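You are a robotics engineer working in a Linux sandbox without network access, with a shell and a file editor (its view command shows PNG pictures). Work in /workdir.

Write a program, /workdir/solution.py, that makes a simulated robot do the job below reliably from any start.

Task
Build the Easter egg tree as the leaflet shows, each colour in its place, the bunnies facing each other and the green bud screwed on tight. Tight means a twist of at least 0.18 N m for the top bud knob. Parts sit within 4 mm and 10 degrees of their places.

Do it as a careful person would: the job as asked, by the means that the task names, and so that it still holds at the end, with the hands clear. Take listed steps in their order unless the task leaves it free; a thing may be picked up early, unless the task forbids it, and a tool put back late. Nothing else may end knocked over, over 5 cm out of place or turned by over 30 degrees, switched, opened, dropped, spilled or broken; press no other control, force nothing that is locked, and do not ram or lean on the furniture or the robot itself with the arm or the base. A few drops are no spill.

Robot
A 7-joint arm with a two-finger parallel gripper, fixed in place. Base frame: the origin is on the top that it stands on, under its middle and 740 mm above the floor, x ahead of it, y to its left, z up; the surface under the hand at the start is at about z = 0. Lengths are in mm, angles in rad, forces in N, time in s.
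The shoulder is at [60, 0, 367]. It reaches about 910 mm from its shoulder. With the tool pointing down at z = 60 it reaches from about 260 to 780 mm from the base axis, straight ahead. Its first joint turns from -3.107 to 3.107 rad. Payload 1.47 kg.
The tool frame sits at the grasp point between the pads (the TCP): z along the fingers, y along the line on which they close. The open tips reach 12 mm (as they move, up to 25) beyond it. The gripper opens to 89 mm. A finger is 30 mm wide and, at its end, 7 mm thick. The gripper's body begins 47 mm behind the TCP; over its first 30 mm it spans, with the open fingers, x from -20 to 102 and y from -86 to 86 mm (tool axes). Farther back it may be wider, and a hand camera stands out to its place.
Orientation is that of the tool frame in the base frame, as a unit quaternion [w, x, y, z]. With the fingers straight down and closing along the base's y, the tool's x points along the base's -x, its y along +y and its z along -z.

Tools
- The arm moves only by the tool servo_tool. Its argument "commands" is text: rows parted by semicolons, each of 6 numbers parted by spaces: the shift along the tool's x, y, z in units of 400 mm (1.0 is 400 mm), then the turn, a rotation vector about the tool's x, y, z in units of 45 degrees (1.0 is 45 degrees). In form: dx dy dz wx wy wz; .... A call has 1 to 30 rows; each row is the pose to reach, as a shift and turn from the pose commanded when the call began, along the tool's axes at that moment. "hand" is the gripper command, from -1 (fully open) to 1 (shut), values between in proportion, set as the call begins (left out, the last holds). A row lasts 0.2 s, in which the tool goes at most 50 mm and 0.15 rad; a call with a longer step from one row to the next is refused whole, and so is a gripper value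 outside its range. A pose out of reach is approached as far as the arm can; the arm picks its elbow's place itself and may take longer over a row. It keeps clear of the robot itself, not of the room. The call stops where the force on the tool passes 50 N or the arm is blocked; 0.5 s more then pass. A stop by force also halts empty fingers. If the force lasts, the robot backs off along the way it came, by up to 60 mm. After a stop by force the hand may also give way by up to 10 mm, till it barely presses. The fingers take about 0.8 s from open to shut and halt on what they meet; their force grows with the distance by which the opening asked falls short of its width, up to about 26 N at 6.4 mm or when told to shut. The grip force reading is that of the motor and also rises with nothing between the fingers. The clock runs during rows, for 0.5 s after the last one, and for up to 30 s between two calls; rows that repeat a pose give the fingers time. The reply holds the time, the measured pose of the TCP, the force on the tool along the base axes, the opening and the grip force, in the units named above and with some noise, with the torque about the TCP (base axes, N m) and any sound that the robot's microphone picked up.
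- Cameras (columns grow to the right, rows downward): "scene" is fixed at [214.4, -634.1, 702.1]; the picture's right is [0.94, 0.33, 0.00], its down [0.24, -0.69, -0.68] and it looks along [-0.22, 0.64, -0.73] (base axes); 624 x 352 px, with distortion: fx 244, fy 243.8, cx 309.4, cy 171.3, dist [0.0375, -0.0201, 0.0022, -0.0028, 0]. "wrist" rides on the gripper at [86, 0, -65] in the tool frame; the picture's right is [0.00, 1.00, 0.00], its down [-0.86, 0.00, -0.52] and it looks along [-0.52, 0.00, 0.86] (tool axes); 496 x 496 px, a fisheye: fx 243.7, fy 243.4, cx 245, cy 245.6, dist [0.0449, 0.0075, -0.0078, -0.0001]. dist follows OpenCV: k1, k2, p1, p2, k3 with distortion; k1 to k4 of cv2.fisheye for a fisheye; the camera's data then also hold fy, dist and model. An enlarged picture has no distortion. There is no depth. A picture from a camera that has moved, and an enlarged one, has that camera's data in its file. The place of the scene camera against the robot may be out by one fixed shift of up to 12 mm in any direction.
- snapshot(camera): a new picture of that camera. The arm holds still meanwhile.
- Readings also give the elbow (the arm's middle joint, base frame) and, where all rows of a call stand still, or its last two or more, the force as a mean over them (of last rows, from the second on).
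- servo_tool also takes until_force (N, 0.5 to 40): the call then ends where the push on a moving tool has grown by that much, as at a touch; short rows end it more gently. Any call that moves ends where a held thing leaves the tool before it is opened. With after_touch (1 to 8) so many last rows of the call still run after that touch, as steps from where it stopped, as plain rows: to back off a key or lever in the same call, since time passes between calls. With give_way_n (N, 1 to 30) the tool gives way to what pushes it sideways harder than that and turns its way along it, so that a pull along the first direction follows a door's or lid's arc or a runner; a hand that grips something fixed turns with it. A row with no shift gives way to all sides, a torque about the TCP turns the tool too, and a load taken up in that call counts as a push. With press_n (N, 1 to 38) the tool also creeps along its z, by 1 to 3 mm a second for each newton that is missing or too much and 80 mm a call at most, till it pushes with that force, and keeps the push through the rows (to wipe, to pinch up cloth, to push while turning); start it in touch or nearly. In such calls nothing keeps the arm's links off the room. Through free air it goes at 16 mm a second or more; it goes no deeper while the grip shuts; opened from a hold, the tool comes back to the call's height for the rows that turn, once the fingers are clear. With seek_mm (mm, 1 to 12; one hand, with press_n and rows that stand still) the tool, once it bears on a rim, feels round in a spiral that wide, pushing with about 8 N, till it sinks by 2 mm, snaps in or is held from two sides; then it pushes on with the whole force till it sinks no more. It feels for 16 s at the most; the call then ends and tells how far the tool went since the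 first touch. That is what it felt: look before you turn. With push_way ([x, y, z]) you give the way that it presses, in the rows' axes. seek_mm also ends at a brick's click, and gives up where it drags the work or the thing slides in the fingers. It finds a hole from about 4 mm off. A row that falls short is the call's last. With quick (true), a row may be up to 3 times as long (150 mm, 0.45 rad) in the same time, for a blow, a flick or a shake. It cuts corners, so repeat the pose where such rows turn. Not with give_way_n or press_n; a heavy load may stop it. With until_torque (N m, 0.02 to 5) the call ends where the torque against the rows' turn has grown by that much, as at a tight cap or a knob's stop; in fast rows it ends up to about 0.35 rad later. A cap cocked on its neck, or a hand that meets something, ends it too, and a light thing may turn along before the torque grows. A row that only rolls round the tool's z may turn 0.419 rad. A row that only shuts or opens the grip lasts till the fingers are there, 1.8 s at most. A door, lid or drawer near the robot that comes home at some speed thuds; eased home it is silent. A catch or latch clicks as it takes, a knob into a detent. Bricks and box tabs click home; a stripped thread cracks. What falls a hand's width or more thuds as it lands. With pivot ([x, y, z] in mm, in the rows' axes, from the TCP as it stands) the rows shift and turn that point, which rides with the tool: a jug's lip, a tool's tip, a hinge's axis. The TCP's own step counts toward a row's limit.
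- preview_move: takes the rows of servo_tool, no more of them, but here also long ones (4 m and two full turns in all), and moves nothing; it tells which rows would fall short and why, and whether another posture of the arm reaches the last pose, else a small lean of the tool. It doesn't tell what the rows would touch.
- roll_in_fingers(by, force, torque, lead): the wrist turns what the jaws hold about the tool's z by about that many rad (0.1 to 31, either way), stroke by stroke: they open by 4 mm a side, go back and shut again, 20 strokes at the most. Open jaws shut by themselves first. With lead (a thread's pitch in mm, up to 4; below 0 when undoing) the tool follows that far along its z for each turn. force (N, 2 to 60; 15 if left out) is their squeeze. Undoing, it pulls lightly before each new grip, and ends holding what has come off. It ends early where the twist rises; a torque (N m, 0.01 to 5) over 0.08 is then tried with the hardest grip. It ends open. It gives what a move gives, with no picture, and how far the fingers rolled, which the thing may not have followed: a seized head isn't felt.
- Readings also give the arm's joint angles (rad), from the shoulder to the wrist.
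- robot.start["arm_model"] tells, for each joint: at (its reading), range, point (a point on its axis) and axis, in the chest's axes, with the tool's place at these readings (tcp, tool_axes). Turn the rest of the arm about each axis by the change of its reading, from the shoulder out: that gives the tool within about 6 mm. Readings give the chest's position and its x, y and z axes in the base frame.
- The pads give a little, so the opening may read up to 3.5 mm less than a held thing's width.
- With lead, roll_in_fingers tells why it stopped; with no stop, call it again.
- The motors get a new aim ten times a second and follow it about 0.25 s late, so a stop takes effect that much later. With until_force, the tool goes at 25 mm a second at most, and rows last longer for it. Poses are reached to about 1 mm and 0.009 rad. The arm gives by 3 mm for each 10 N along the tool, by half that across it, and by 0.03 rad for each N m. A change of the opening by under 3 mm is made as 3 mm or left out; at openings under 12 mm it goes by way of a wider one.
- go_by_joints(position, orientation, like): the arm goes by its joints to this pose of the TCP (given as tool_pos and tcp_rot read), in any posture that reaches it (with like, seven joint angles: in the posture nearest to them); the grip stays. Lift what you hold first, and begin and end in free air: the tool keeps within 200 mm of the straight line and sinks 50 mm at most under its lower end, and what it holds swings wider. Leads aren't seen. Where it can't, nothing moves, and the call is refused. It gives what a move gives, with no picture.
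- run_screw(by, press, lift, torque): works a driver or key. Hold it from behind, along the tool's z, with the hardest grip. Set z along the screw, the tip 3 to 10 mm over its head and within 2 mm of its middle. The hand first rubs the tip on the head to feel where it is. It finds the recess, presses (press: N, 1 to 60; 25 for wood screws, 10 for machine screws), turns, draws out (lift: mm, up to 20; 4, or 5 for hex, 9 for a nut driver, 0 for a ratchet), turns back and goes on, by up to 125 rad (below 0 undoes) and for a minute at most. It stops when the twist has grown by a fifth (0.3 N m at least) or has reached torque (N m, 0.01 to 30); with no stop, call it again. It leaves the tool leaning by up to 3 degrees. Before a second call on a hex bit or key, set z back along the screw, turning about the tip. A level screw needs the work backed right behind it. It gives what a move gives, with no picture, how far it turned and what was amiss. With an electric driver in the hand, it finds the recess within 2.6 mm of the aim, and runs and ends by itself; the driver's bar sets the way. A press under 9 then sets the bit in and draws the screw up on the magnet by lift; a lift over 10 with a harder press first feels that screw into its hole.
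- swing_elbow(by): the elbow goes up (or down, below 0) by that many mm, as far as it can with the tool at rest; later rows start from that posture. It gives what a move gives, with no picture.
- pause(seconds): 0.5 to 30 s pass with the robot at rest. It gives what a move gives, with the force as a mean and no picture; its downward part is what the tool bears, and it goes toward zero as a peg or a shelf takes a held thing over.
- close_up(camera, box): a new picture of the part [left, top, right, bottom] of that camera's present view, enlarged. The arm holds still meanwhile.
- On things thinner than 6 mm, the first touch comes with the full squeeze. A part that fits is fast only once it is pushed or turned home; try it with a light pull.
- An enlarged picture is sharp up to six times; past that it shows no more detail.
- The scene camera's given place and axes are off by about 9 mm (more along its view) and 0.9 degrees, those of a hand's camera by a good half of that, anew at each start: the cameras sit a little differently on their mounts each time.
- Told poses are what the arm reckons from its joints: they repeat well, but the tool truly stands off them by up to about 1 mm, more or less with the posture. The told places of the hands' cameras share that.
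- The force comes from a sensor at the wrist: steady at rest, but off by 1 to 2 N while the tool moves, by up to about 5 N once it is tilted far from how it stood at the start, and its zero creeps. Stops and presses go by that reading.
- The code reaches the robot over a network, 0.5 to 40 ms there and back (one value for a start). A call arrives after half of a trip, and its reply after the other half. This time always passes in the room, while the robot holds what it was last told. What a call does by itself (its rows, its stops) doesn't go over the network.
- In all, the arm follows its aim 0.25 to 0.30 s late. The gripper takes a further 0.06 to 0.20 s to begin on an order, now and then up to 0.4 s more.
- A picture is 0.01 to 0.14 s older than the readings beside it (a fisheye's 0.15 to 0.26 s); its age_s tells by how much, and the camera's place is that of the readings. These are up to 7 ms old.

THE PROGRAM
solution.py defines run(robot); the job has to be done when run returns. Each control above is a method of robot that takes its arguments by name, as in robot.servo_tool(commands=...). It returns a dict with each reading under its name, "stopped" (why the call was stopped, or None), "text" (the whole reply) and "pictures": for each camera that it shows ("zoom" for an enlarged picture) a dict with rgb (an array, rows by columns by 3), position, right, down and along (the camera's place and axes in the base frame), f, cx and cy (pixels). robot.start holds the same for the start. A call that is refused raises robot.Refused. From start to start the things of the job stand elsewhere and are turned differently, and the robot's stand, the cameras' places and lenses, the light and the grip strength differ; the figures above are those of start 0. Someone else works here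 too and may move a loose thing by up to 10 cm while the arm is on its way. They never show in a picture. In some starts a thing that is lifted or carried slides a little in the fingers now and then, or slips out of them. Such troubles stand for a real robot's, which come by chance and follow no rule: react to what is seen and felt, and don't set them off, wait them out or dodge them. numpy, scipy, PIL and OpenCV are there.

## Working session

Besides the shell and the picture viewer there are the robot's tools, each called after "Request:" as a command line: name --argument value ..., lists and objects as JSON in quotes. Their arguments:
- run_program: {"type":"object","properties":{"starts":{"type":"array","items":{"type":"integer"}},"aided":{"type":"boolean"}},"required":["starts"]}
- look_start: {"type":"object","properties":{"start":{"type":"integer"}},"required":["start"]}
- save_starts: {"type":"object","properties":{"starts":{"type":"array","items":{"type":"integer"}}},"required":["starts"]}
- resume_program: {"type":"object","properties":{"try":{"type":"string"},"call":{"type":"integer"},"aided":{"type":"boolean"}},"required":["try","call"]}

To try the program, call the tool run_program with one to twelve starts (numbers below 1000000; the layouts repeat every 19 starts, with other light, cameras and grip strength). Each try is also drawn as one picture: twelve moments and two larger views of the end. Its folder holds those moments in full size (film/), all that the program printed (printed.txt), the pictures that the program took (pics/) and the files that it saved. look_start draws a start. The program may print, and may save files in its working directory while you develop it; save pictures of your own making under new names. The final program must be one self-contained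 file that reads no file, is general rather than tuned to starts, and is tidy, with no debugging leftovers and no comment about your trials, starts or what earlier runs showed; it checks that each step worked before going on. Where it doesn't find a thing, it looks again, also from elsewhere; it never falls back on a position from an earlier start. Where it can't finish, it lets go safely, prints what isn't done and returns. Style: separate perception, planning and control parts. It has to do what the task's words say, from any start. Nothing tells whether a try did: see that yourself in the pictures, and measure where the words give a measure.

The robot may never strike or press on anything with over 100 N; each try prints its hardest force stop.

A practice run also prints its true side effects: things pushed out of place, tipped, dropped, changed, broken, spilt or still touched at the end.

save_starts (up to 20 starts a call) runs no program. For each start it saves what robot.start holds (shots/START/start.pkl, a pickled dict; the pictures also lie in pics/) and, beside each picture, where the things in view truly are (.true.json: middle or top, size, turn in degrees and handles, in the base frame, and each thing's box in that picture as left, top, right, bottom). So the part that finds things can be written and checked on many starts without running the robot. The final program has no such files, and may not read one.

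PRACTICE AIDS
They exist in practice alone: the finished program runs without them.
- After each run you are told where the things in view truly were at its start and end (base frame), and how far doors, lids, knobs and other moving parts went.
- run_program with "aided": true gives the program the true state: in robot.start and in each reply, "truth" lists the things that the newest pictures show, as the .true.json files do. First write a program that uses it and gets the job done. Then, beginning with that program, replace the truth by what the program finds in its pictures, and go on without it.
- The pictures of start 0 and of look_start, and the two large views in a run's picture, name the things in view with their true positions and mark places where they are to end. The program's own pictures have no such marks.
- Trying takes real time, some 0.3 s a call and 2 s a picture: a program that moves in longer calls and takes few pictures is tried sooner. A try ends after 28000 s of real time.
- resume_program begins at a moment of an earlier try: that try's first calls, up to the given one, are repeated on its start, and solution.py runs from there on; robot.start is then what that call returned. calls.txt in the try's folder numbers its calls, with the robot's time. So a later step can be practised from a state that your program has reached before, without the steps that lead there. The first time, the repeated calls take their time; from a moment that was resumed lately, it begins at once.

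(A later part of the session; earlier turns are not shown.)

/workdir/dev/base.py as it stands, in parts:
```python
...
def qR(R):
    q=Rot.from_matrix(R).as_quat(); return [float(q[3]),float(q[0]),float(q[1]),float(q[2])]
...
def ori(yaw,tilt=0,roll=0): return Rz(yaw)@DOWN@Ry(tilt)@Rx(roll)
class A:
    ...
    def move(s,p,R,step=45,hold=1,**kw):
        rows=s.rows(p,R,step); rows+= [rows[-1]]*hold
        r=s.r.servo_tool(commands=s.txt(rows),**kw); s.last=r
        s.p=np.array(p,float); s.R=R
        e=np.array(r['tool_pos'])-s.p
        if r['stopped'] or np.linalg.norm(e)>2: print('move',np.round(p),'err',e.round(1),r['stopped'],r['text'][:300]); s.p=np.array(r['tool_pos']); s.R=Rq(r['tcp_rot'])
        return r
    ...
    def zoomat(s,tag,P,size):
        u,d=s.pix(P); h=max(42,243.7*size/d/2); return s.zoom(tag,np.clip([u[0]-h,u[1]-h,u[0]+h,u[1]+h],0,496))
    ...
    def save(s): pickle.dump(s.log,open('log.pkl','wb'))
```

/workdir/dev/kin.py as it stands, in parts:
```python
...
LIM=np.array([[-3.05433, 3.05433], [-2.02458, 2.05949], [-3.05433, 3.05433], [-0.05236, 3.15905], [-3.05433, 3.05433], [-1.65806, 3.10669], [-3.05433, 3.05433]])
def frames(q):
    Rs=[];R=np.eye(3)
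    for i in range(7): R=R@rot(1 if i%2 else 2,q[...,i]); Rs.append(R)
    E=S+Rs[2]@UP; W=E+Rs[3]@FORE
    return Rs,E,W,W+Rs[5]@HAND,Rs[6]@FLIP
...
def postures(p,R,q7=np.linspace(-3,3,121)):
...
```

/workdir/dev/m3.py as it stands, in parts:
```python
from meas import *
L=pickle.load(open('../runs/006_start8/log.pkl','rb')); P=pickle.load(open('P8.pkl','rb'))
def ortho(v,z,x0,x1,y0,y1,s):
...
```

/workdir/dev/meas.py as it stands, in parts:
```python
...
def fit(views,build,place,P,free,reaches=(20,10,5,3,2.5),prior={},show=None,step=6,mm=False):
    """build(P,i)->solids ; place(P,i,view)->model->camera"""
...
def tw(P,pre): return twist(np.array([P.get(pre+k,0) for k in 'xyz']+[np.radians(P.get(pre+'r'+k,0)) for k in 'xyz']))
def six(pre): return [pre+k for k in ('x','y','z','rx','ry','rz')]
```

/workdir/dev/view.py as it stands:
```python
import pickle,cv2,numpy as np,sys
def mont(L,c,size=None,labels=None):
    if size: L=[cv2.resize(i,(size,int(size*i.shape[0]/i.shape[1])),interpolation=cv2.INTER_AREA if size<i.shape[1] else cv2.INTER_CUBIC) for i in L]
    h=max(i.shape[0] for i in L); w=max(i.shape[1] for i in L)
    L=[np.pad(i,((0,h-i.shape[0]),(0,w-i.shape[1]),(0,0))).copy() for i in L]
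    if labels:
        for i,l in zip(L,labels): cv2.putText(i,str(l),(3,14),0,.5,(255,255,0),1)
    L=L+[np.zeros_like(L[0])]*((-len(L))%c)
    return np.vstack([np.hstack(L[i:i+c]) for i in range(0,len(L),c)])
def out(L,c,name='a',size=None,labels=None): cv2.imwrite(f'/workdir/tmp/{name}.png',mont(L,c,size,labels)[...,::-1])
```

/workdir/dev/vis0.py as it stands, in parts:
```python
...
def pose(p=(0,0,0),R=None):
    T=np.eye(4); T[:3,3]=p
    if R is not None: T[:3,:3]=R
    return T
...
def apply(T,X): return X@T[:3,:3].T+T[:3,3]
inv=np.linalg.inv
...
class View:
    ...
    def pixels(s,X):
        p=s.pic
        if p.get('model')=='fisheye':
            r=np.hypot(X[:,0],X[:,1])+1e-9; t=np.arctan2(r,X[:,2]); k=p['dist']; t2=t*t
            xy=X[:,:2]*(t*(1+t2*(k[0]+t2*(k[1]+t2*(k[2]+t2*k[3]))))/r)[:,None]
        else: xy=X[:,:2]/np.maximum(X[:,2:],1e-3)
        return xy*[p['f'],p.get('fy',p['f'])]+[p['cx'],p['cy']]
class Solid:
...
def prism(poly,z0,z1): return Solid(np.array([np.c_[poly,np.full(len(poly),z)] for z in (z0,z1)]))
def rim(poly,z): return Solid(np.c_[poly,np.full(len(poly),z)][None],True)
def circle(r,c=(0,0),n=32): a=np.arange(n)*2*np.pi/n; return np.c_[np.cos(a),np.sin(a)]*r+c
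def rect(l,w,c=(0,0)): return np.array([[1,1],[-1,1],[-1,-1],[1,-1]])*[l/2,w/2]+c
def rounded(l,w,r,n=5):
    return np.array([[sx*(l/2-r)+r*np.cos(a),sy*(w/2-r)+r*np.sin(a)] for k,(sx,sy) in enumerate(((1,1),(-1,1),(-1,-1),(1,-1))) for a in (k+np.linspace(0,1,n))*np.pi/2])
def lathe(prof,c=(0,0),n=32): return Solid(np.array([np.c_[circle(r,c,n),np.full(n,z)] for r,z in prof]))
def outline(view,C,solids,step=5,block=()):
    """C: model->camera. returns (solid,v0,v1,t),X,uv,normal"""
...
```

View /workdir/tmp/a.png

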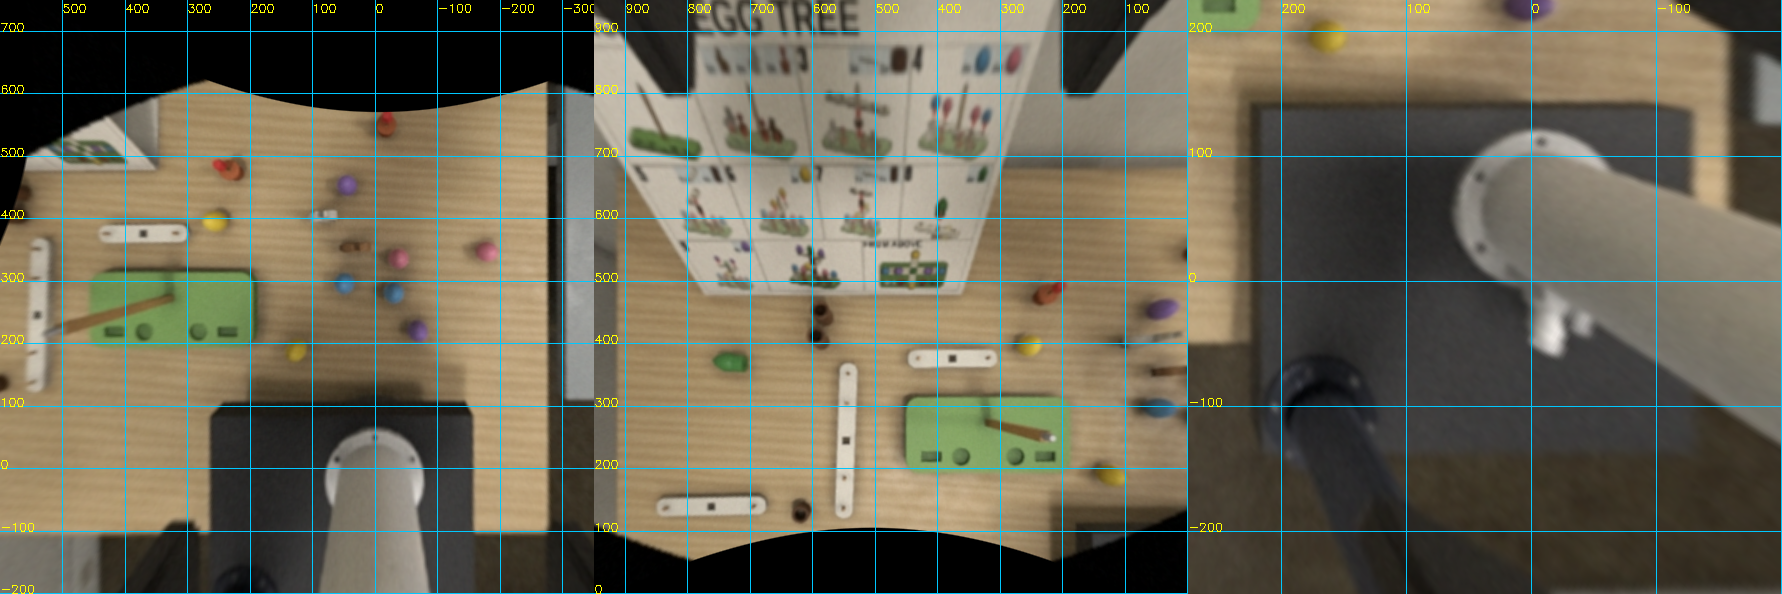

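```bash
cd /workdir
cat dev/base.py dev/kin.py > solution.py; cat >> solution.py <<'E'
def run(robot):
    a=A(robot)
    def go(p,R):
        q=postures(np.array(p,float),R)
        if not len(q): print('none',p); return False
        f=frames(q); W=f[2]
        cost=(np.maximum(0,.3-np.minimum(q-LIM[:,0],LIM[:,1]-q))**2).sum(1)*50+.3*q[:,2]**2+.1*q[:,4]**2+np.maximum(0,600-f[1][:,2])/100+np.maximum(0,180-np.hypot(W[:,0]-60,W[:,1]))/30
        q=q[cost.argmin()]
        try: r=robot.go_by_joints(position=[float(v) for v in p],orientation=qR(R),like=[float(v) for v in q])
        except robot.Refused as e: print('refused',np.round(p),str(e)[:80]); return False
        a.last=r; a.p=np.array(p,float); a.R=R
        a.last=robot.pause(seconds=.5); return True
    def look(P,dist,yaw,tilt):
        R=ori(yaw,tilt); c=np.array(P)-dist*(R@np.array([-.517,0,.856])); p=c-R@np.array([86.5,0,-64.4])
        if a.p[2]<270: a.move([a.p[0],a.p[1],270],a.R)
        if not go([p[0],p[1],max(p[2],270)],R): return False
        if p[2]<270: a.move(p,R,hold=3)
        return True
    for name,P,size,views in (('tulip',(550,-17,30),80,((330,20,200),(300,-10,220),(90,-42,280),(300,-42,280))),
        ('bunny',(405,82,38),100,((180,-8,230),(80,-42,330),(20,-40,220),(140,-20,260))),
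        ('bunny2',(354,37,38),100,((20,-25,220),(110,-20,260))),
        ('bud',(370,733,16),70,((20,0,200),(10,-42,280),(90,-40,270),(45,-20,220))),
        ('short',(131,621,11),60,((40,-10,200),(130,-40,260))),
        ('long',(448,584,25),80,((30,-10,220),(10,-35,330))),
        ('medium',(142,767,10),200,((20,-10,250),(120,-35,260),(60,-35,300))),
        ('longb',(247,549,10),280,((20,0,380),(100,-10,400))),
        ):
        for yaw,tilt,dist in views:
            if look(P,dist,yaw,tilt):
                a.zoomat(name,P,size)
                if size>150:
                    d=np.array([0,1,0] if name=='medium' else [1,0,0])*size*.3
                    a.zoomat(name,P+d,size*.4); a.zoomat(name,P-d,size*.4); a.zoomat(name,P,size*.4)
    a.save()
E
```

```text
(no output)
```

Request:
run_program --starts '[8]'

```text
start 8: the program ran to its end; ended at 158 s after 110 calls; force stops 0; side effects: none; picture: runs/007_start8/film.png
truly, at the start (base frame, mm): tree stand middle [257.0, 323.0, 97.0], turned -90.0 degrees; short trunk sleeve middle [131.0, 621.0, 11.0], turned 82.0 degrees; long branch middle [247.0, 549.0, 12.0], turned -2.0 degrees; painted egg middle [338.0, -39.0, 21.0], turned -2.0 degrees; painted egg middle [349.0, -181.0, 21.0], turned 81.0 degrees; painted egg middle [283.0, -31.0, 21.0], turned 151.0 degrees; painted egg middle [299.0, 48.0, 21.0], turned 27.0 degrees; long trunk sleeve middle [352.0, 628.0, 25.0], turned -77.0 degrees; medium branch middle [142.0, 767.0, 12.0], turned -89.0 degrees; painted egg middle [191.0, 126.0, 21.0], turned -137.0 degrees; painted egg middle [399.0, 256.0, 21.0], turned -59.0 degrees; long trunk sleeve middle [448.0, 584.0, 25.0], turned -17.0 degrees; short branch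 middle [380.0, 377.0, 12.0], turned -90.0 degrees; painted egg middle [457.0, 44.0, 21.0], turned -152.0 degrees; painted egg middle [222.0, -70.0, 21.0], turned 38.0 degrees; wooden bunny middle [405.0, 82.0, 38.0], turned -86.0 degrees
truly, at the end (base frame, mm): tree stand middle [257.0, 323.0, 97.0], turned -90.0 degrees; short trunk sleeve middle [131.0, 621.0, 11.0], turned 82.0 degrees; long branch middle [247.0, 549.0, 12.0], turned -2.0 degrees; long trunk sleeve middle [352.0, 628.0, 25.0], turned -77.0 degrees; medium branch middle [142.0, 767.0, 12.0], turned -89.0 degrees; painted egg middle [191.0, 126.0, 21.0], turned -137.0 degrees; painted egg middle [399.0, 256.0, 21.0], turned -59.0 degrees; long trunk sleeve middle [448.0, 584.0, 25.0], turned -17.0 degrees; short branch middle [380.0, 377.0, 12.0], turned -90.0 degrees; potted wooden tulip middle [480.0, 229.0, 31.0], turned -147.0 degrees; potted wooden tulip middle [551.0, -19.0, 31.0], turned 95.0 degrees; top bud knob middle [374.0, 736.0, 16.0], turned -96.0 degrees; leaflet middle [582.0, 570.0, 133.0], turned -90.0 degrees
solution.py:71: RuntimeWarning: invalid value encountered in arccos
  q=np.c_[np.arctan2(s2*R3[:,1,2],s2*R3[:,0,2]),s2*np.arccos(R3[:,2,2]),np.arctan2(s2*R3[:,2,1],-s2*R3[:,2,0]),q4,q5,q6,q7]
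refused [311.  48. 270.] it found no way there; nothing moved
none [np.float64(354.11919470871817), np.float64(727.2198595777962), 270]
none [np.float64(78.02732496295808), np.float64(743.7158504801322), 270]
```

```bash
cd /workdir/dev; python3 - <<'E'
from view import *
L=pickle.load(open('../runs/007_start8/log.pkl','rb'))
import itertools
i=0
for k,g in itertools.groupby(L,key=lambda l:l['tag']): n=len(list(g)); print(k,i,i+n-1); i+=n
ix=[i for i,l in enumerate(L) if l['tag'] not in('medium','longb')][:18]+[23,25]
out([L[i]['pic']['rgb'] for i in ix],5,'b',390,ix)
E
```

```text
tulip 0 3
bunny 4 6
bunny2 7 8
bud 9 11
short 12 13
long 14 15
medium 16 23
longb 24 31
```

View /workdir/tmp/b.png

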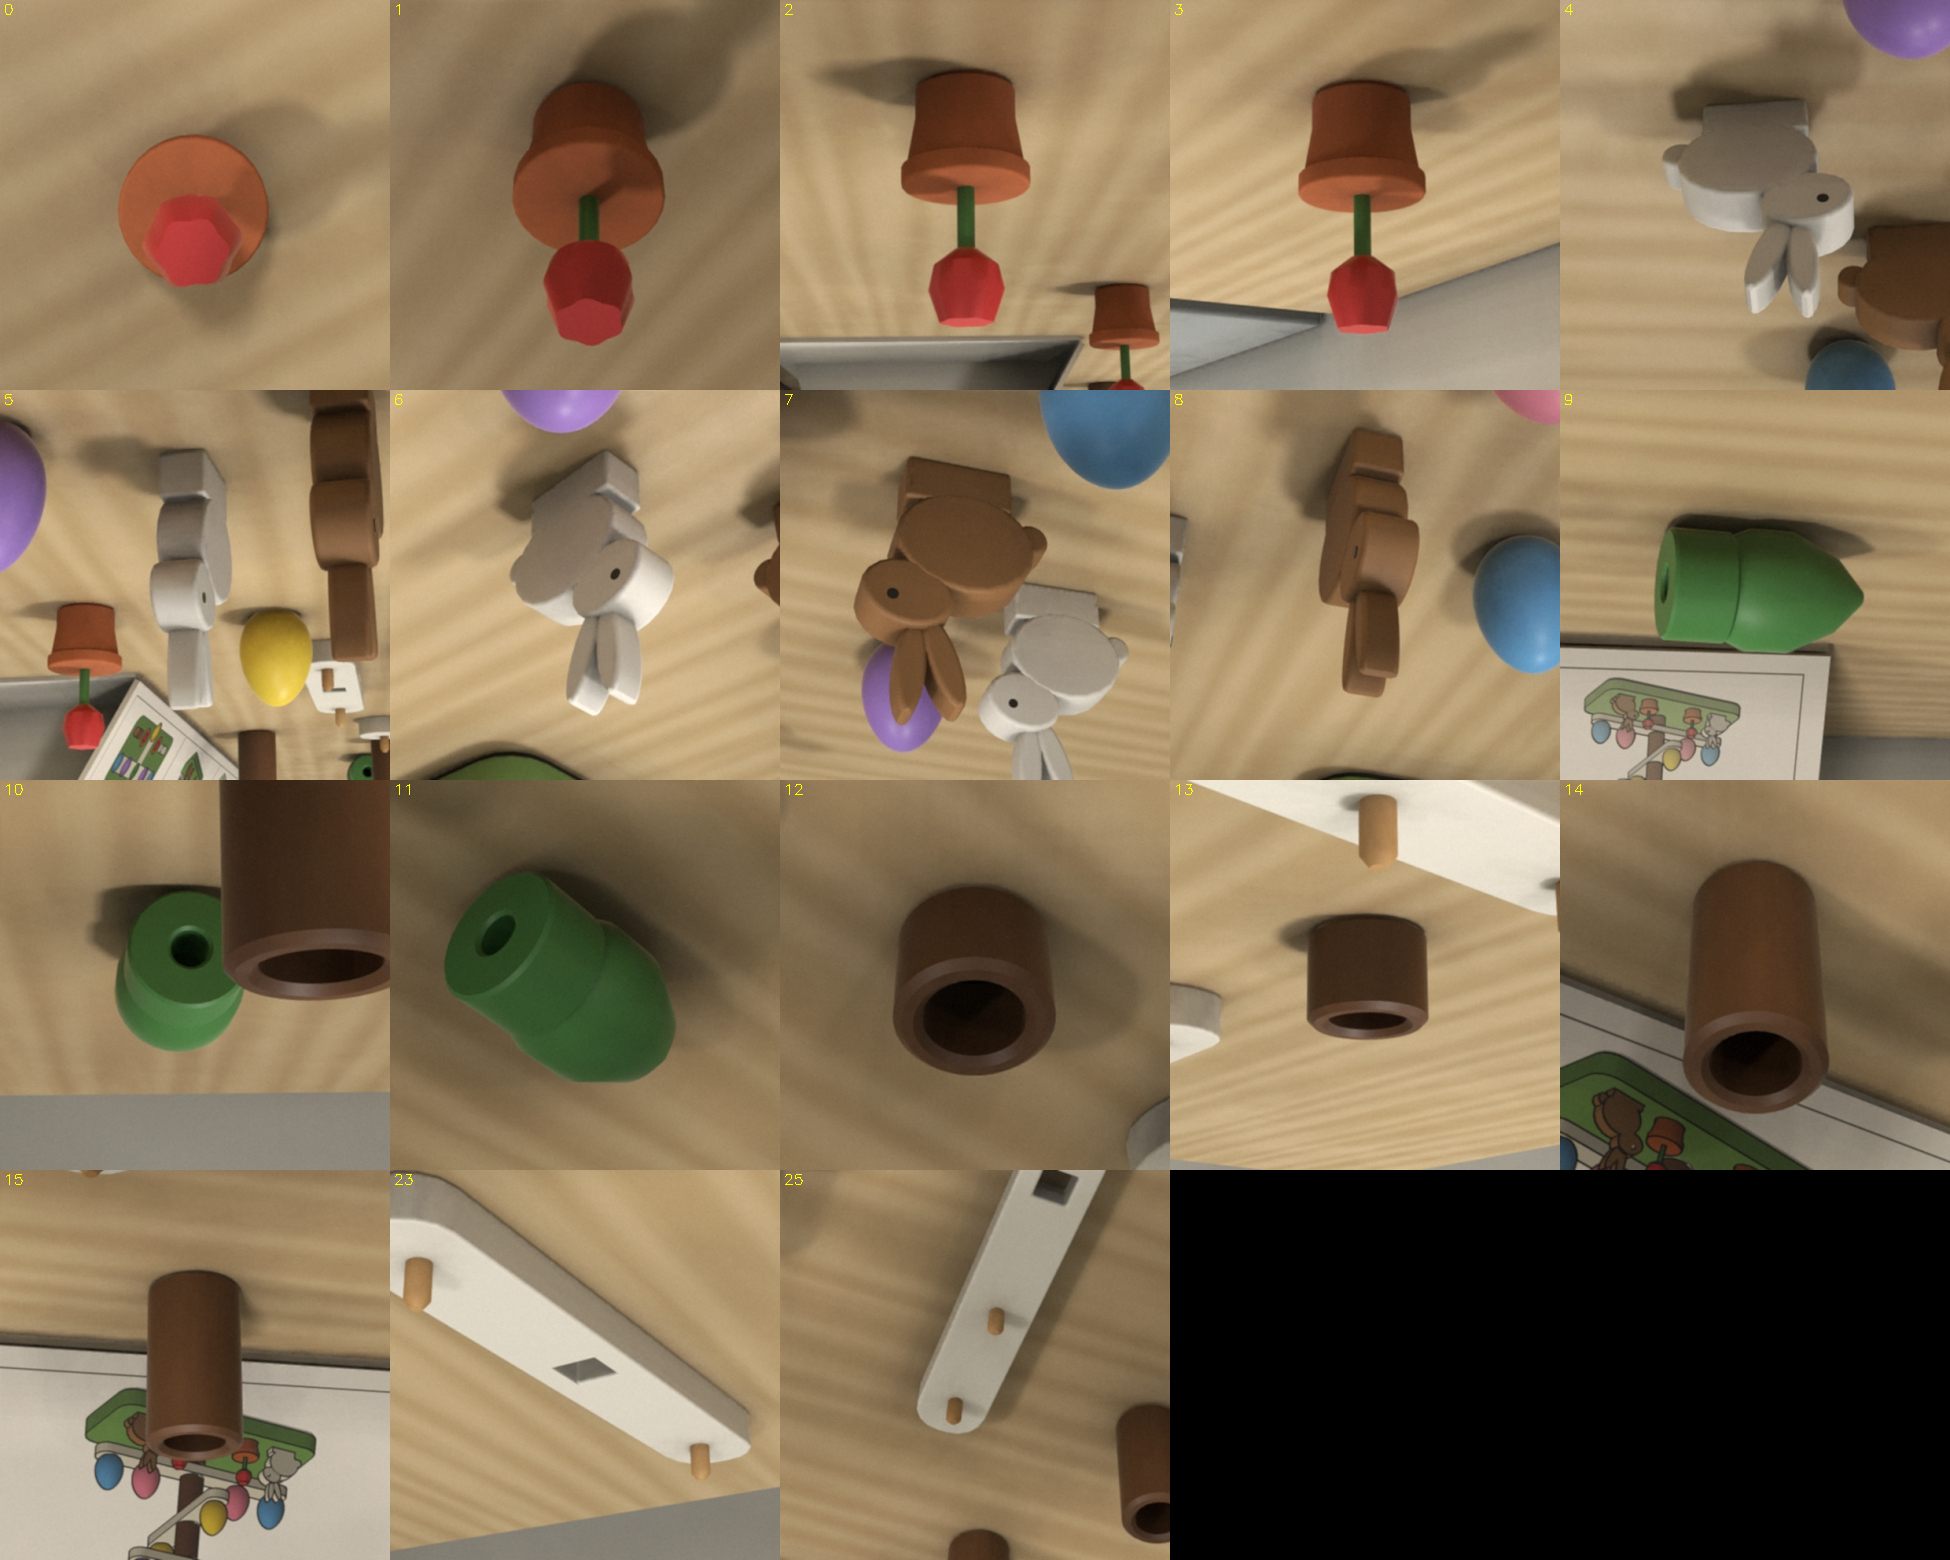

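```bash
cd /workdir/dev; cat > m4.py <<'E'
from meas import *
import meas
L6=pickle.load(open('../runs/006_start8/log.pkl','rb')); L7=pickle.load(open('../runs/007_start8/log.pkl','rb')); L4=pickle.load(open('../runs/004_start8/log.pkl','rb'))
M=dict(mx=.6,my=-1.8,mz=2.8,mrx=-.05,mry=.03,mrz=.43)
def yprism(poly,y0,y1): return Solid(np.array([np.c_[poly[:,0],np.full(len(poly),y),poly[:,1]] for y in (y0,y1)]))
def ell(cx,cz,a,b,t,n=24): c,s=np.cos(np.radians(t)),np.sin(np.radians(t)); return circle(1,n=n)*[a,b]@np.array([[c,s],[-s,c]])+[cx,cz]
SH=[]
def go(name,pics,build,P,first,free,prior={},reach=(30,20,12,8),nshow=2,pv=.25):
    print('==',name); V=[View(p['pic']) for p in pics]; grp=[]
    for v in V:
        k=tuple(np.round(v.told[:3,3]/3)); 
        if k not in grp: grp.append(k)
        v.g=grp.index(k)
    place=lambda P,i,v: inv(v.told@tw(P,'m')@tw(P,'v%d'%v.g))@tw(P,'o')
    P=fit(V,build,place,dict(M,**P),first,reach,prior={k:v for k,v in prior.items() if k in first})
    ex=[k for j in range(len(grp)) for k in six('v%d'%j)[:3]]; P.update({k:0 for k in ex})
    P=fit(V,build,place,P,first+free+ex,(14,10,7,5,4,3),prior=dict({k:(0,pv) for k in ex},**prior))
    for i in np.linspace(0,len(V)-1,nshow+1).astype(int)[1:]:
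        v=V[i]; ix,X,u,n=outline(v,place(P,i,v),build(P,i),8); im=v.rgb.copy()
        for p in u: cv2.circle(im,tuple((p*16).astype(int)),12,(0,255,255),-1,cv2.LINE_AA,4)
        SH.append(im)
    return P
import builtins
_p=print
def pr(*a):
    if isinstance(a[0],dict): a=({k:v for k,v in a[0].items() if k[0]!='v'},)
    _p(*a)
meas.print=pr
def egg(P,i):
    t=np.linspace(np.arccos(1-P['cut']/P['b1']),np.pi-.08,22); z=-np.cos(t)
    return [lathe(np.c_[P['a']*np.sin(t)*(1-P['k']*z-P['k2']*z*z),(z+1)*P['b1']-P['cut']],n=40)]
go('egg',L6[51:54],egg,dict(ox=348.5,oy=-181,oz=0,a=15.8,b1=22,cut=3,k=.12,k2=0),['ox','oy','oz'],['a','b1','cut','k','k2'],prior={'oz':(0,.2)})
def tulip(P,i): return [lathe([(P['r0']-.8,0),(P['r0'],.8),(P['r0'],P['z0'])]),lathe([(P['r0'],P['z0']),(P['r1'],P['z1'])]),lathe([(P['r2'],P['z1']),(P['r2'],P['z2'])]),lathe([(P['rs'],P['z2']),(P['rs'],P['z3'])],n=12),lathe([(P['f0'],P['z3']),(P['f1'],P['z4']),(P['f2'],P['z5']),(P['f3'],P['z6'])],n=16)]
P=dict(r0=13.3,z0=10,r1=14.7,z1=23,r2=16,z2=28,rs=2,z3=44,f0=2.5,f1=7,z4=47,f2=8.5,z5=52,f3=6,z6=61)
go('tulip',L7[0:4],tulip,dict(P,ox=550.6,oy=-19,oz=0),['ox','oy','oz'],list(P),prior={'oz':(0,.2)})
def sleeve(P,i): return [lathe([(P['r']-P['c'],0),(P['r'],P['c']),(P['r'],P['h']-P['c']),(P['r']-P['c'],P['h'])]),rim(circle(P['ri']),P['h']-P['ci'])]
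P=dict(r=13.7,c=1.3,h=22,ri=9,ci=1.2)
go('short',[L6[59]]+L7[12:14],sleeve,dict(P,ox=130.6,oy=621,oz=0),['ox','oy','oz'],list(P),prior={'oz':(0,.2)},nshow=1)
go('long',L7[14:16],sleeve,dict(P,h=50,ox=447.6,oy=584,oz=0),['ox','oy','oz'],['r','h','ri'],prior={'oz':(0,.2)},nshow=1)
def bud(P,i):
    S=[lathe([(P['r0']-1,0),(P['r0'],1),(P['r0'],P['z0'])]),lathe([(P['r0'],P['z0']),(P['r1'],P['z1']),(P['r2'],P['z2']),(P['r3'],P['z3']),(P['r4'],P['z4']),(1.5,P['z5'])])]
    return S
P=dict(r0=14,z0=18,r1=15.5,z1=23,r2=15.6,z2=31,r3=12.5,z3=40,r4=7,z4=46,z5=52)
go('bud',L7[9:12],lambda P,i:bud(P,i),dict(P,ox=371,oy=710,oz=15,orx=-90,ory=-4.5,orz=-4.5),['ox','oy','oz','orx','ory'],list(P),nshow=3)
def branch(P,i):
    S=[prism(rounded(P['L'],P['W'],P['r']),0,P['H']),rim(rect(P['hw'],P['hw']),P['H'])]
    for k in ('p1','p2'):
        if k in P: S+=[lathe([(P['pr'],P['H']),(P['pr'],P['ph']-P['pc']),(P['pr']-P['pc']*.7,P['ph'])],(s*P[k],0),12) for s in (1,-1)]
    return S
P=dict(W=28,r=13,H=10,hw=13,pr=2.9,ph=23,pc=1.5)
go('medium',L6[60:66]+L7[16:24],branch,dict(P,L=176,p1=74,ox=141.6,oy=767,oz=0,orz=-89),['ox','oy','oz','orz'],list(P)+['L','p1'],prior={'oz':(0,.2)},reach=(20,12,8),nshow=1)
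go('longb',L6[66:69]+L7[24:32],branch,dict(P,L=250,p1=110,p2=60,ox=246.6,oy=549,oz=0,orz=-2),['ox','oy','oz','orz'],list(P)+['L','p1','p2'],prior={'oz':(0,.2)},reach=(20,12,8),nshow=1)
go('shortb',L6[69:78],branch,dict(P,L=144,p1=58,ox=379.6,oy=377,oz=0,orz=-90),['ox','oy','oz','orz'],list(P)+['L','p1'],prior={'oz':(0,.2)},reach=(20,12,8),nshow=1)
out(SH,4,'a',440)
v=View(L7[7]['pic']); ims=[]
for l,c,yaw in ((L7[4],(404.6,82),-86),(L4[45],(404.6,82),-86)):
    v=View(l['pic']); T=pose([*c,0],Rotation.from_euler('z',yaw,degrees=True).as_matrix()); C=inv(v.told@tw(M,'m'))@T; y=7*np.sign(inv(C)[1,3])
    X,Z=np.meshgrid(np.arange(-35,35,.125),np.arange(82,-5,-.125)); u=v.pixels(apply(C,np.c_[X.ravel(),np.full(X.size,y),Z.ravel()])).reshape(X.shape+(2,)).astype(np.float32)
    im=cv2.remap(v.rgb,u[...,0],u[...,1],cv2.INTER_CUBIC); im[16::80]=(0,255,255); im[:,40::80]=(0,255,255); ims.append(im)
out(ims,2,'b')
E
python3 m4.py 2>&1 | awk '!/^med/ || NR%2==0' | grep -v "^{'ox': [0-9.-]*, 'oy': [0-9.-]*, 'oz': [0-9.-]*\(, 'orz': [0-9.-]*\)\?}"
```

```text
== egg
med px [3.26 3.21 1.81]
med px [0.16 0.17 0.14]
{'ox': 348.19, 'oy': -181.63, 'oz': 0.05, 'a': 16.11, 'b1': 22.63, 'cut': 3.65, 'k': 0.14, 'k2': 0.02}
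== tulip
{'ox': 550.59, 'oy': -19.54, 'oz': -0.01, 'r0': 12.67, 'z0': 1.71, 'r1': 13.9, 'z1': 22.17, 'r2': 16.06, 'z2': 26.78, 'rs': 2.1, 'z3': 42.85, 'f0': 2.5, 'f1': 7.95, 'z4': 47.08, 'f2': 8.79, 'z5': 53.04, 'f3': 6.41, 'z6': 61.04}
== short
med px [3.03 2.05 1.04]
med px [0.74 0.3  0.11]
{'ox': 129.52, 'oy': 619.66, 'oz': 0.0, 'r': 13.75, 'c': 1.5, 'h': 22.22, 'ri': 9.0, 'ci': 1.2}
== long
{'ox': 446.02, 'oy': 584.2, 'oz': -0.02, 'r': 13.79, 'h': 50.42, 'ri': 9.0}
== bud
med px [1.61 2.19 1.49]
{'ox': 370.97, 'oy': 709.57, 'oz': 13.39, 'orx': -87.05, 'ory': -0.2}
med px [0.25 0.21 0.35]
{'ox': 369.78, 'oy': 710.47, 'oz': 14.33, 'orx': -89.9, 'ory': 5.57, 'r0': 14.04, 'z0': 15.73, 'r1': 15.59, 'z1': 21.7, 'r2': 15.48, 'z2': 32.14, 'r3': 11.07, 'z3': 41.36, 'r4': 9.78, 'z4': 44.31, 'z5': 52.23}
== medium
{'ox': 140.17, 'oy': 765.73, 'oz': 0.0, 'orz': -88.98, 'W': 27.75, 'r': 12.07, 'H': 10.86, 'hw': 12.49, 'pr': 3.0, 'ph': 27.48, 'pc': 7.45, 'L': 175.01, 'p1': 69.8}
== longb
med px [1.9  4.42 4.04 0.52 1.29 0.75 0.91 0.17 0.32 0.49 0.44]
med px [0.14 0.21 0.18 0.26 0.37 0.31 0.13 0.18 0.11 0.18 0.13]
{'ox': 245.96, 'oy': 548.62, 'oz': -0.01, 'orz': -1.89, 'W': 27.82, 'r': 12.06, 'H': 10.45, 'hw': 12.62, 'pr': 2.98, 'ph': 29.42, 'pc': 9.58, 'L': 249.6, 'p1': 107.9, 'p2': 59.92}
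== shortb
{'ox': 378.6, 'oy': 376.39, 'oz': -0.01, 'orz': -89.57, 'W': 27.66, 'r': 11.92, 'H': 11.26, 'hw': 12.5, 'pr': 2.99, 'ph': 33.73, 'pc': 13.26, 'L': 143.1, 'p1': 55.79}
```

View /workdir/tmp/a.png

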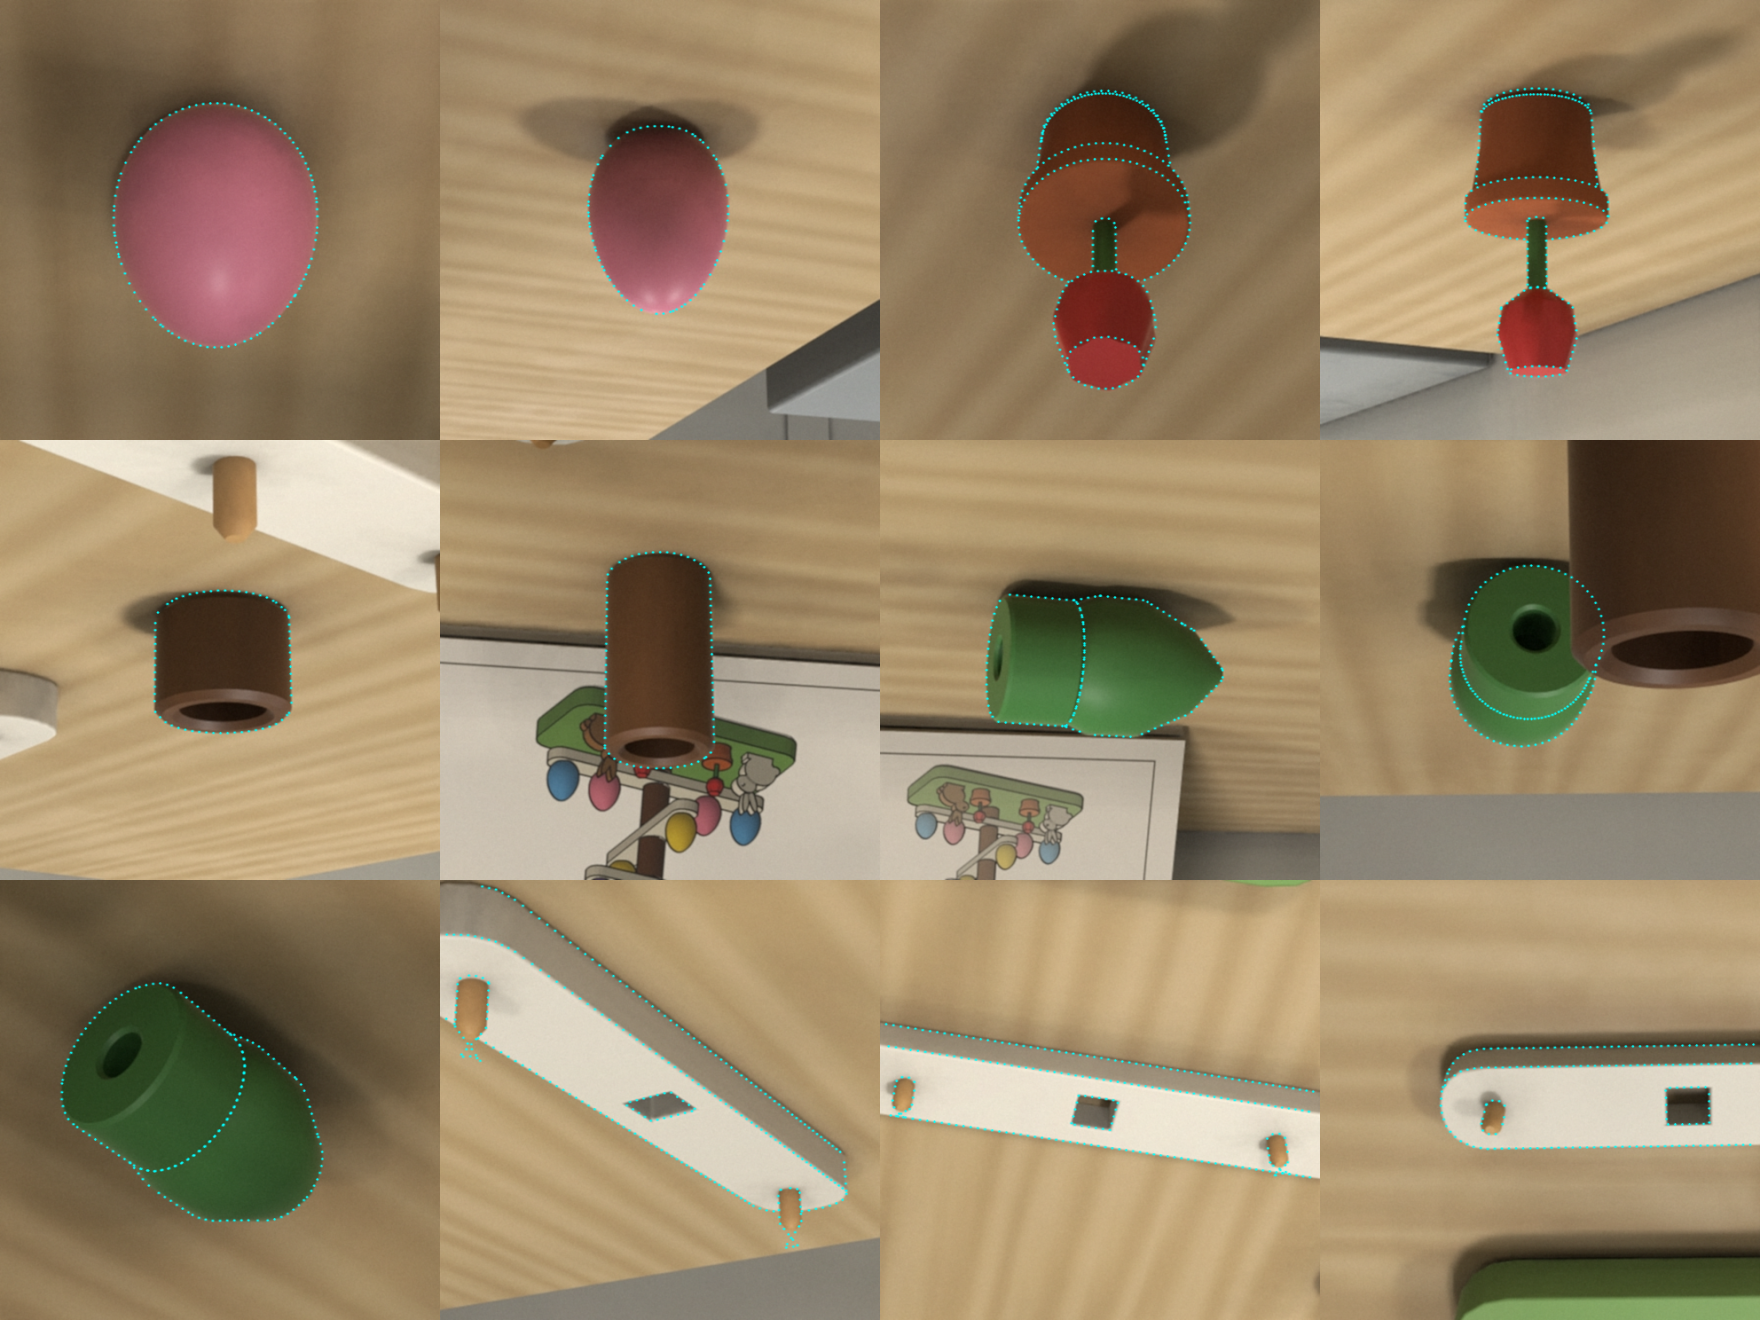

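View /workdir/tmp/b.png

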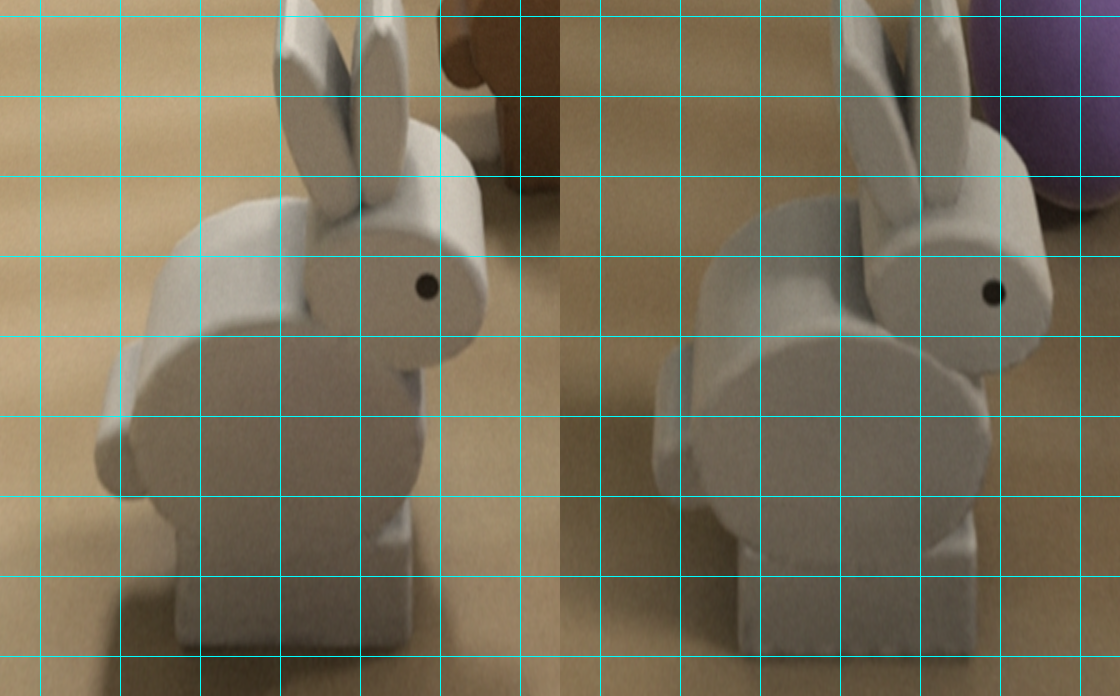

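```bash
cd /workdir
cd dev; cat > m5.py <<'E'
exec(open('m4.py').read().split("def egg")[0])
def bunny(P,i):
    S=[yprism(rect(P['tl'],P['th'],(0,P['th']/2)),-P['w'],P['w'])]
    for k,w in (('b','w'),('h','w'),('t','wt'),('e','we'),('f','we')): S.append(yprism(ell(P[k+'x'],P[k+'z'],P[k+'a'],P[k+'b'],P.get(k+'t',0)),-P[w],P[w]))
    return S
P=dict(tl=29.5,th=13,w=7,wt=4.5,we=4.5,bx=-2,bz=26.5,ba=18.3,bb=15,hx=13,hz=44.5,ha=11.5,hb=9.5,tx=-20.5,tz=24,ta=5,tb=5,ex=2,ez=62,ea=4,eb=13,et=16,fx=10,fz=63,fa=3.5,fb=13,ft=-4)
go('bunny',[L6[54],L6[56],L6[57]]+L7[4:7]+[L4[45]],bunny,dict(P,ox=404.6,oy=80,oz=0,orz=-86),['ox','oy','oz','orz'],list(P),prior={'oz':(0,.2)},reach=(14,10,8),nshow=4)
out(SH,4,'a',400)
E
python3 m5.py | tail -2; cd ..; cat dev/base.py dev/kin.py > solution.py; cat >> solution.py <<'E'
def run(robot):
    q=np.array([-0.9,0.1,0.3,2.0,0.3,0.9,0.8]); f=frames(q)
    r=robot.go_by_joints(position=[float(v) for v in f[3]],orientation=qR(f[4]),like=[float(v) for v in q]); print(f[3],r['joint angles'],r['clock'])
E
ls -t runs | head -1
```

```text
med px [1.02 0.59 0.69 0.59 0.82 0.59 0.83]
{'ox': 403.37, 'oy': 80.56, 'oz': -0.24, 'orz': -85.91, 'tl': 29.26, 'th': 14.05, 'w': 6.71, 'wt': 4.4, 'we': 4.51, 'bx': -1.87, 'bz': 25.35, 'ba': 18.64, 'bb': 15.82, 'hx': 13.17, 'hz': 43.28, 'ha': 11.75, 'hb': 8.93, 'tx': -25.55, 'tz': 19.9, 'ta': -0.06, 'tb': 1.07, 'ex': 3.34, 'ez': 60.15, 'ea': 3.66, 'eb': 13.4, 'et': 21.21, 'fx': 10.98, 'fz': 63.59, 'fa': 3.44, 'fb': 11.74, 'ft': -1.16}
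007_start8
```

Request:
run_program --starts '[5]'

```text
start 5: the program ran to its end; ended at 4 s after 1 calls; force stops 0; side effects: none; picture: runs/008_start5/film.png
truly, at the start (base frame, mm): tree stand middle [281.0, 113.0, 97.0], turned -96.0 degrees; short trunk sleeve middle [45.0, 449.0, 11.0], turned -121.0 degrees; long branch middle [429.0, 286.0, 12.0], turned 93.0 degrees; painted egg middle [446.0, -30.0, 21.0], turned 77.0 degrees; painted egg middle [379.0, -213.0, 21.0], turned -159.0 degrees; painted egg middle [181.0, -208.0, 21.0], turned -162.0 degrees; painted egg middle [571.0, -14.0, 21.0], turned -22.0 degrees; long trunk sleeve middle [37.0, 232.0, 25.0], turned -177.0 degrees; medium branch middle [299.0, 400.0, 12.0], turned -4.0 degrees; painted egg middle [354.0, -296.0, 21.0], turned -69.0 degrees; painted egg middle [336.0, -131.0, 21.0], turned 88.0 degrees; long trunk sleeve middle [417.0, 480.0, 25.0], turned -29.0 degrees; short branch middle [258.0, 329.0, 12.0], turned -13.0 degrees; painted egg middle [227.0, -76.0, 21.0], turned 129.0 degrees; painted egg middle [514.0, -216.0, 21.0], turned -19.0 degrees; wooden bunny middle [383.0, -4.0, 38.0], turned -102.0 degrees
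truly, at the end (base frame, mm): tree stand middle [281.0, 113.0, 97.0], turned -96.0 degrees; long branch middle [429.0, 286.0, 12.0], turned 93.0 degrees; painted egg middle [446.0, -30.0, 21.0], turned 77.0 degrees; painted egg middle [379.0, -213.0, 21.0], turned -159.0 degrees; painted egg middle [181.0, -208.0, 21.0], turned -162.0 degrees; painted egg middle [571.0, -14.0, 21.0], turned -22.0 degrees; medium branch middle [299.0, 400.0, 12.0], turned -4.0 degrees; painted egg middle [354.0, -296.0, 21.0], turned -69.0 degrees; painted egg middle [336.0, -131.0, 21.0], turned 88.0 degrees; long trunk sleeve middle [417.0, 480.0, 25.0], turned -29.0 degrees; painted egg middle [227.0, -76.0, 21.0], turned 129.0 degrees; painted egg middle [514.0, -216.0, 21.0], turned -19.0 degrees; wooden bunny middle [383.0, -4.0, 38.0], turned -102.0 degrees; potted wooden tulip middle [287.0, -305.0, 31.0], turned 108.0 degrees; wooden bunny middle [326.0, -215.0, 38.0], turned -102.0 degrees; potted wooden tulip middle [189.0, -335.0, 31.0], turned 4.0 degrees
[ 522.09511093 -263.07491875  322.7652057 ] [-0.735, 0.096, 0.129, 2.002, 0.325, 0.899, 0.78] 4.2
```

```bash
cd /workdir/dev; python3 - <<'E'
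from kin import *; from view import *; import glob
st=pickle.load(open('../shots/5/start.pkl','rb')); c=st['pictures']['scene']; q0=np.array(st['joint angles']); q1=np.array([-0.9,0.1,0.3,2.0,0.3,0.9,0.8])
f=frames(q0+np.linspace(0,1,60)[:,None]*(q1-q0)); R=np.c_[c['right'],c['down'],c['along']]
fs=sorted(glob.glob('../runs/008_start5/film/*.png')); L=[]
for n in fs[2:11]:
    im=cv2.imread(n)[...,::-1].copy(); k=im.shape[1]/624
    for P,col in ((f[3],(255,0,0)),(f[2],(0,255,0)),(f[1],(0,0,255))):
        u,_=cv2.projectPoints((P-c['position'])@R,np.zeros(3),np.zeros(3),np.array([[c['f'],0,c['cx']],[0,c['fy'],c['cy']],[0,0,1]]),c['dist'])
        cv2.polylines(im,[(u*k).astype(np.int32)],False,col,1)
    L.append(im)
out(L,3,'b',520)
E
```

```text
(no output)
```

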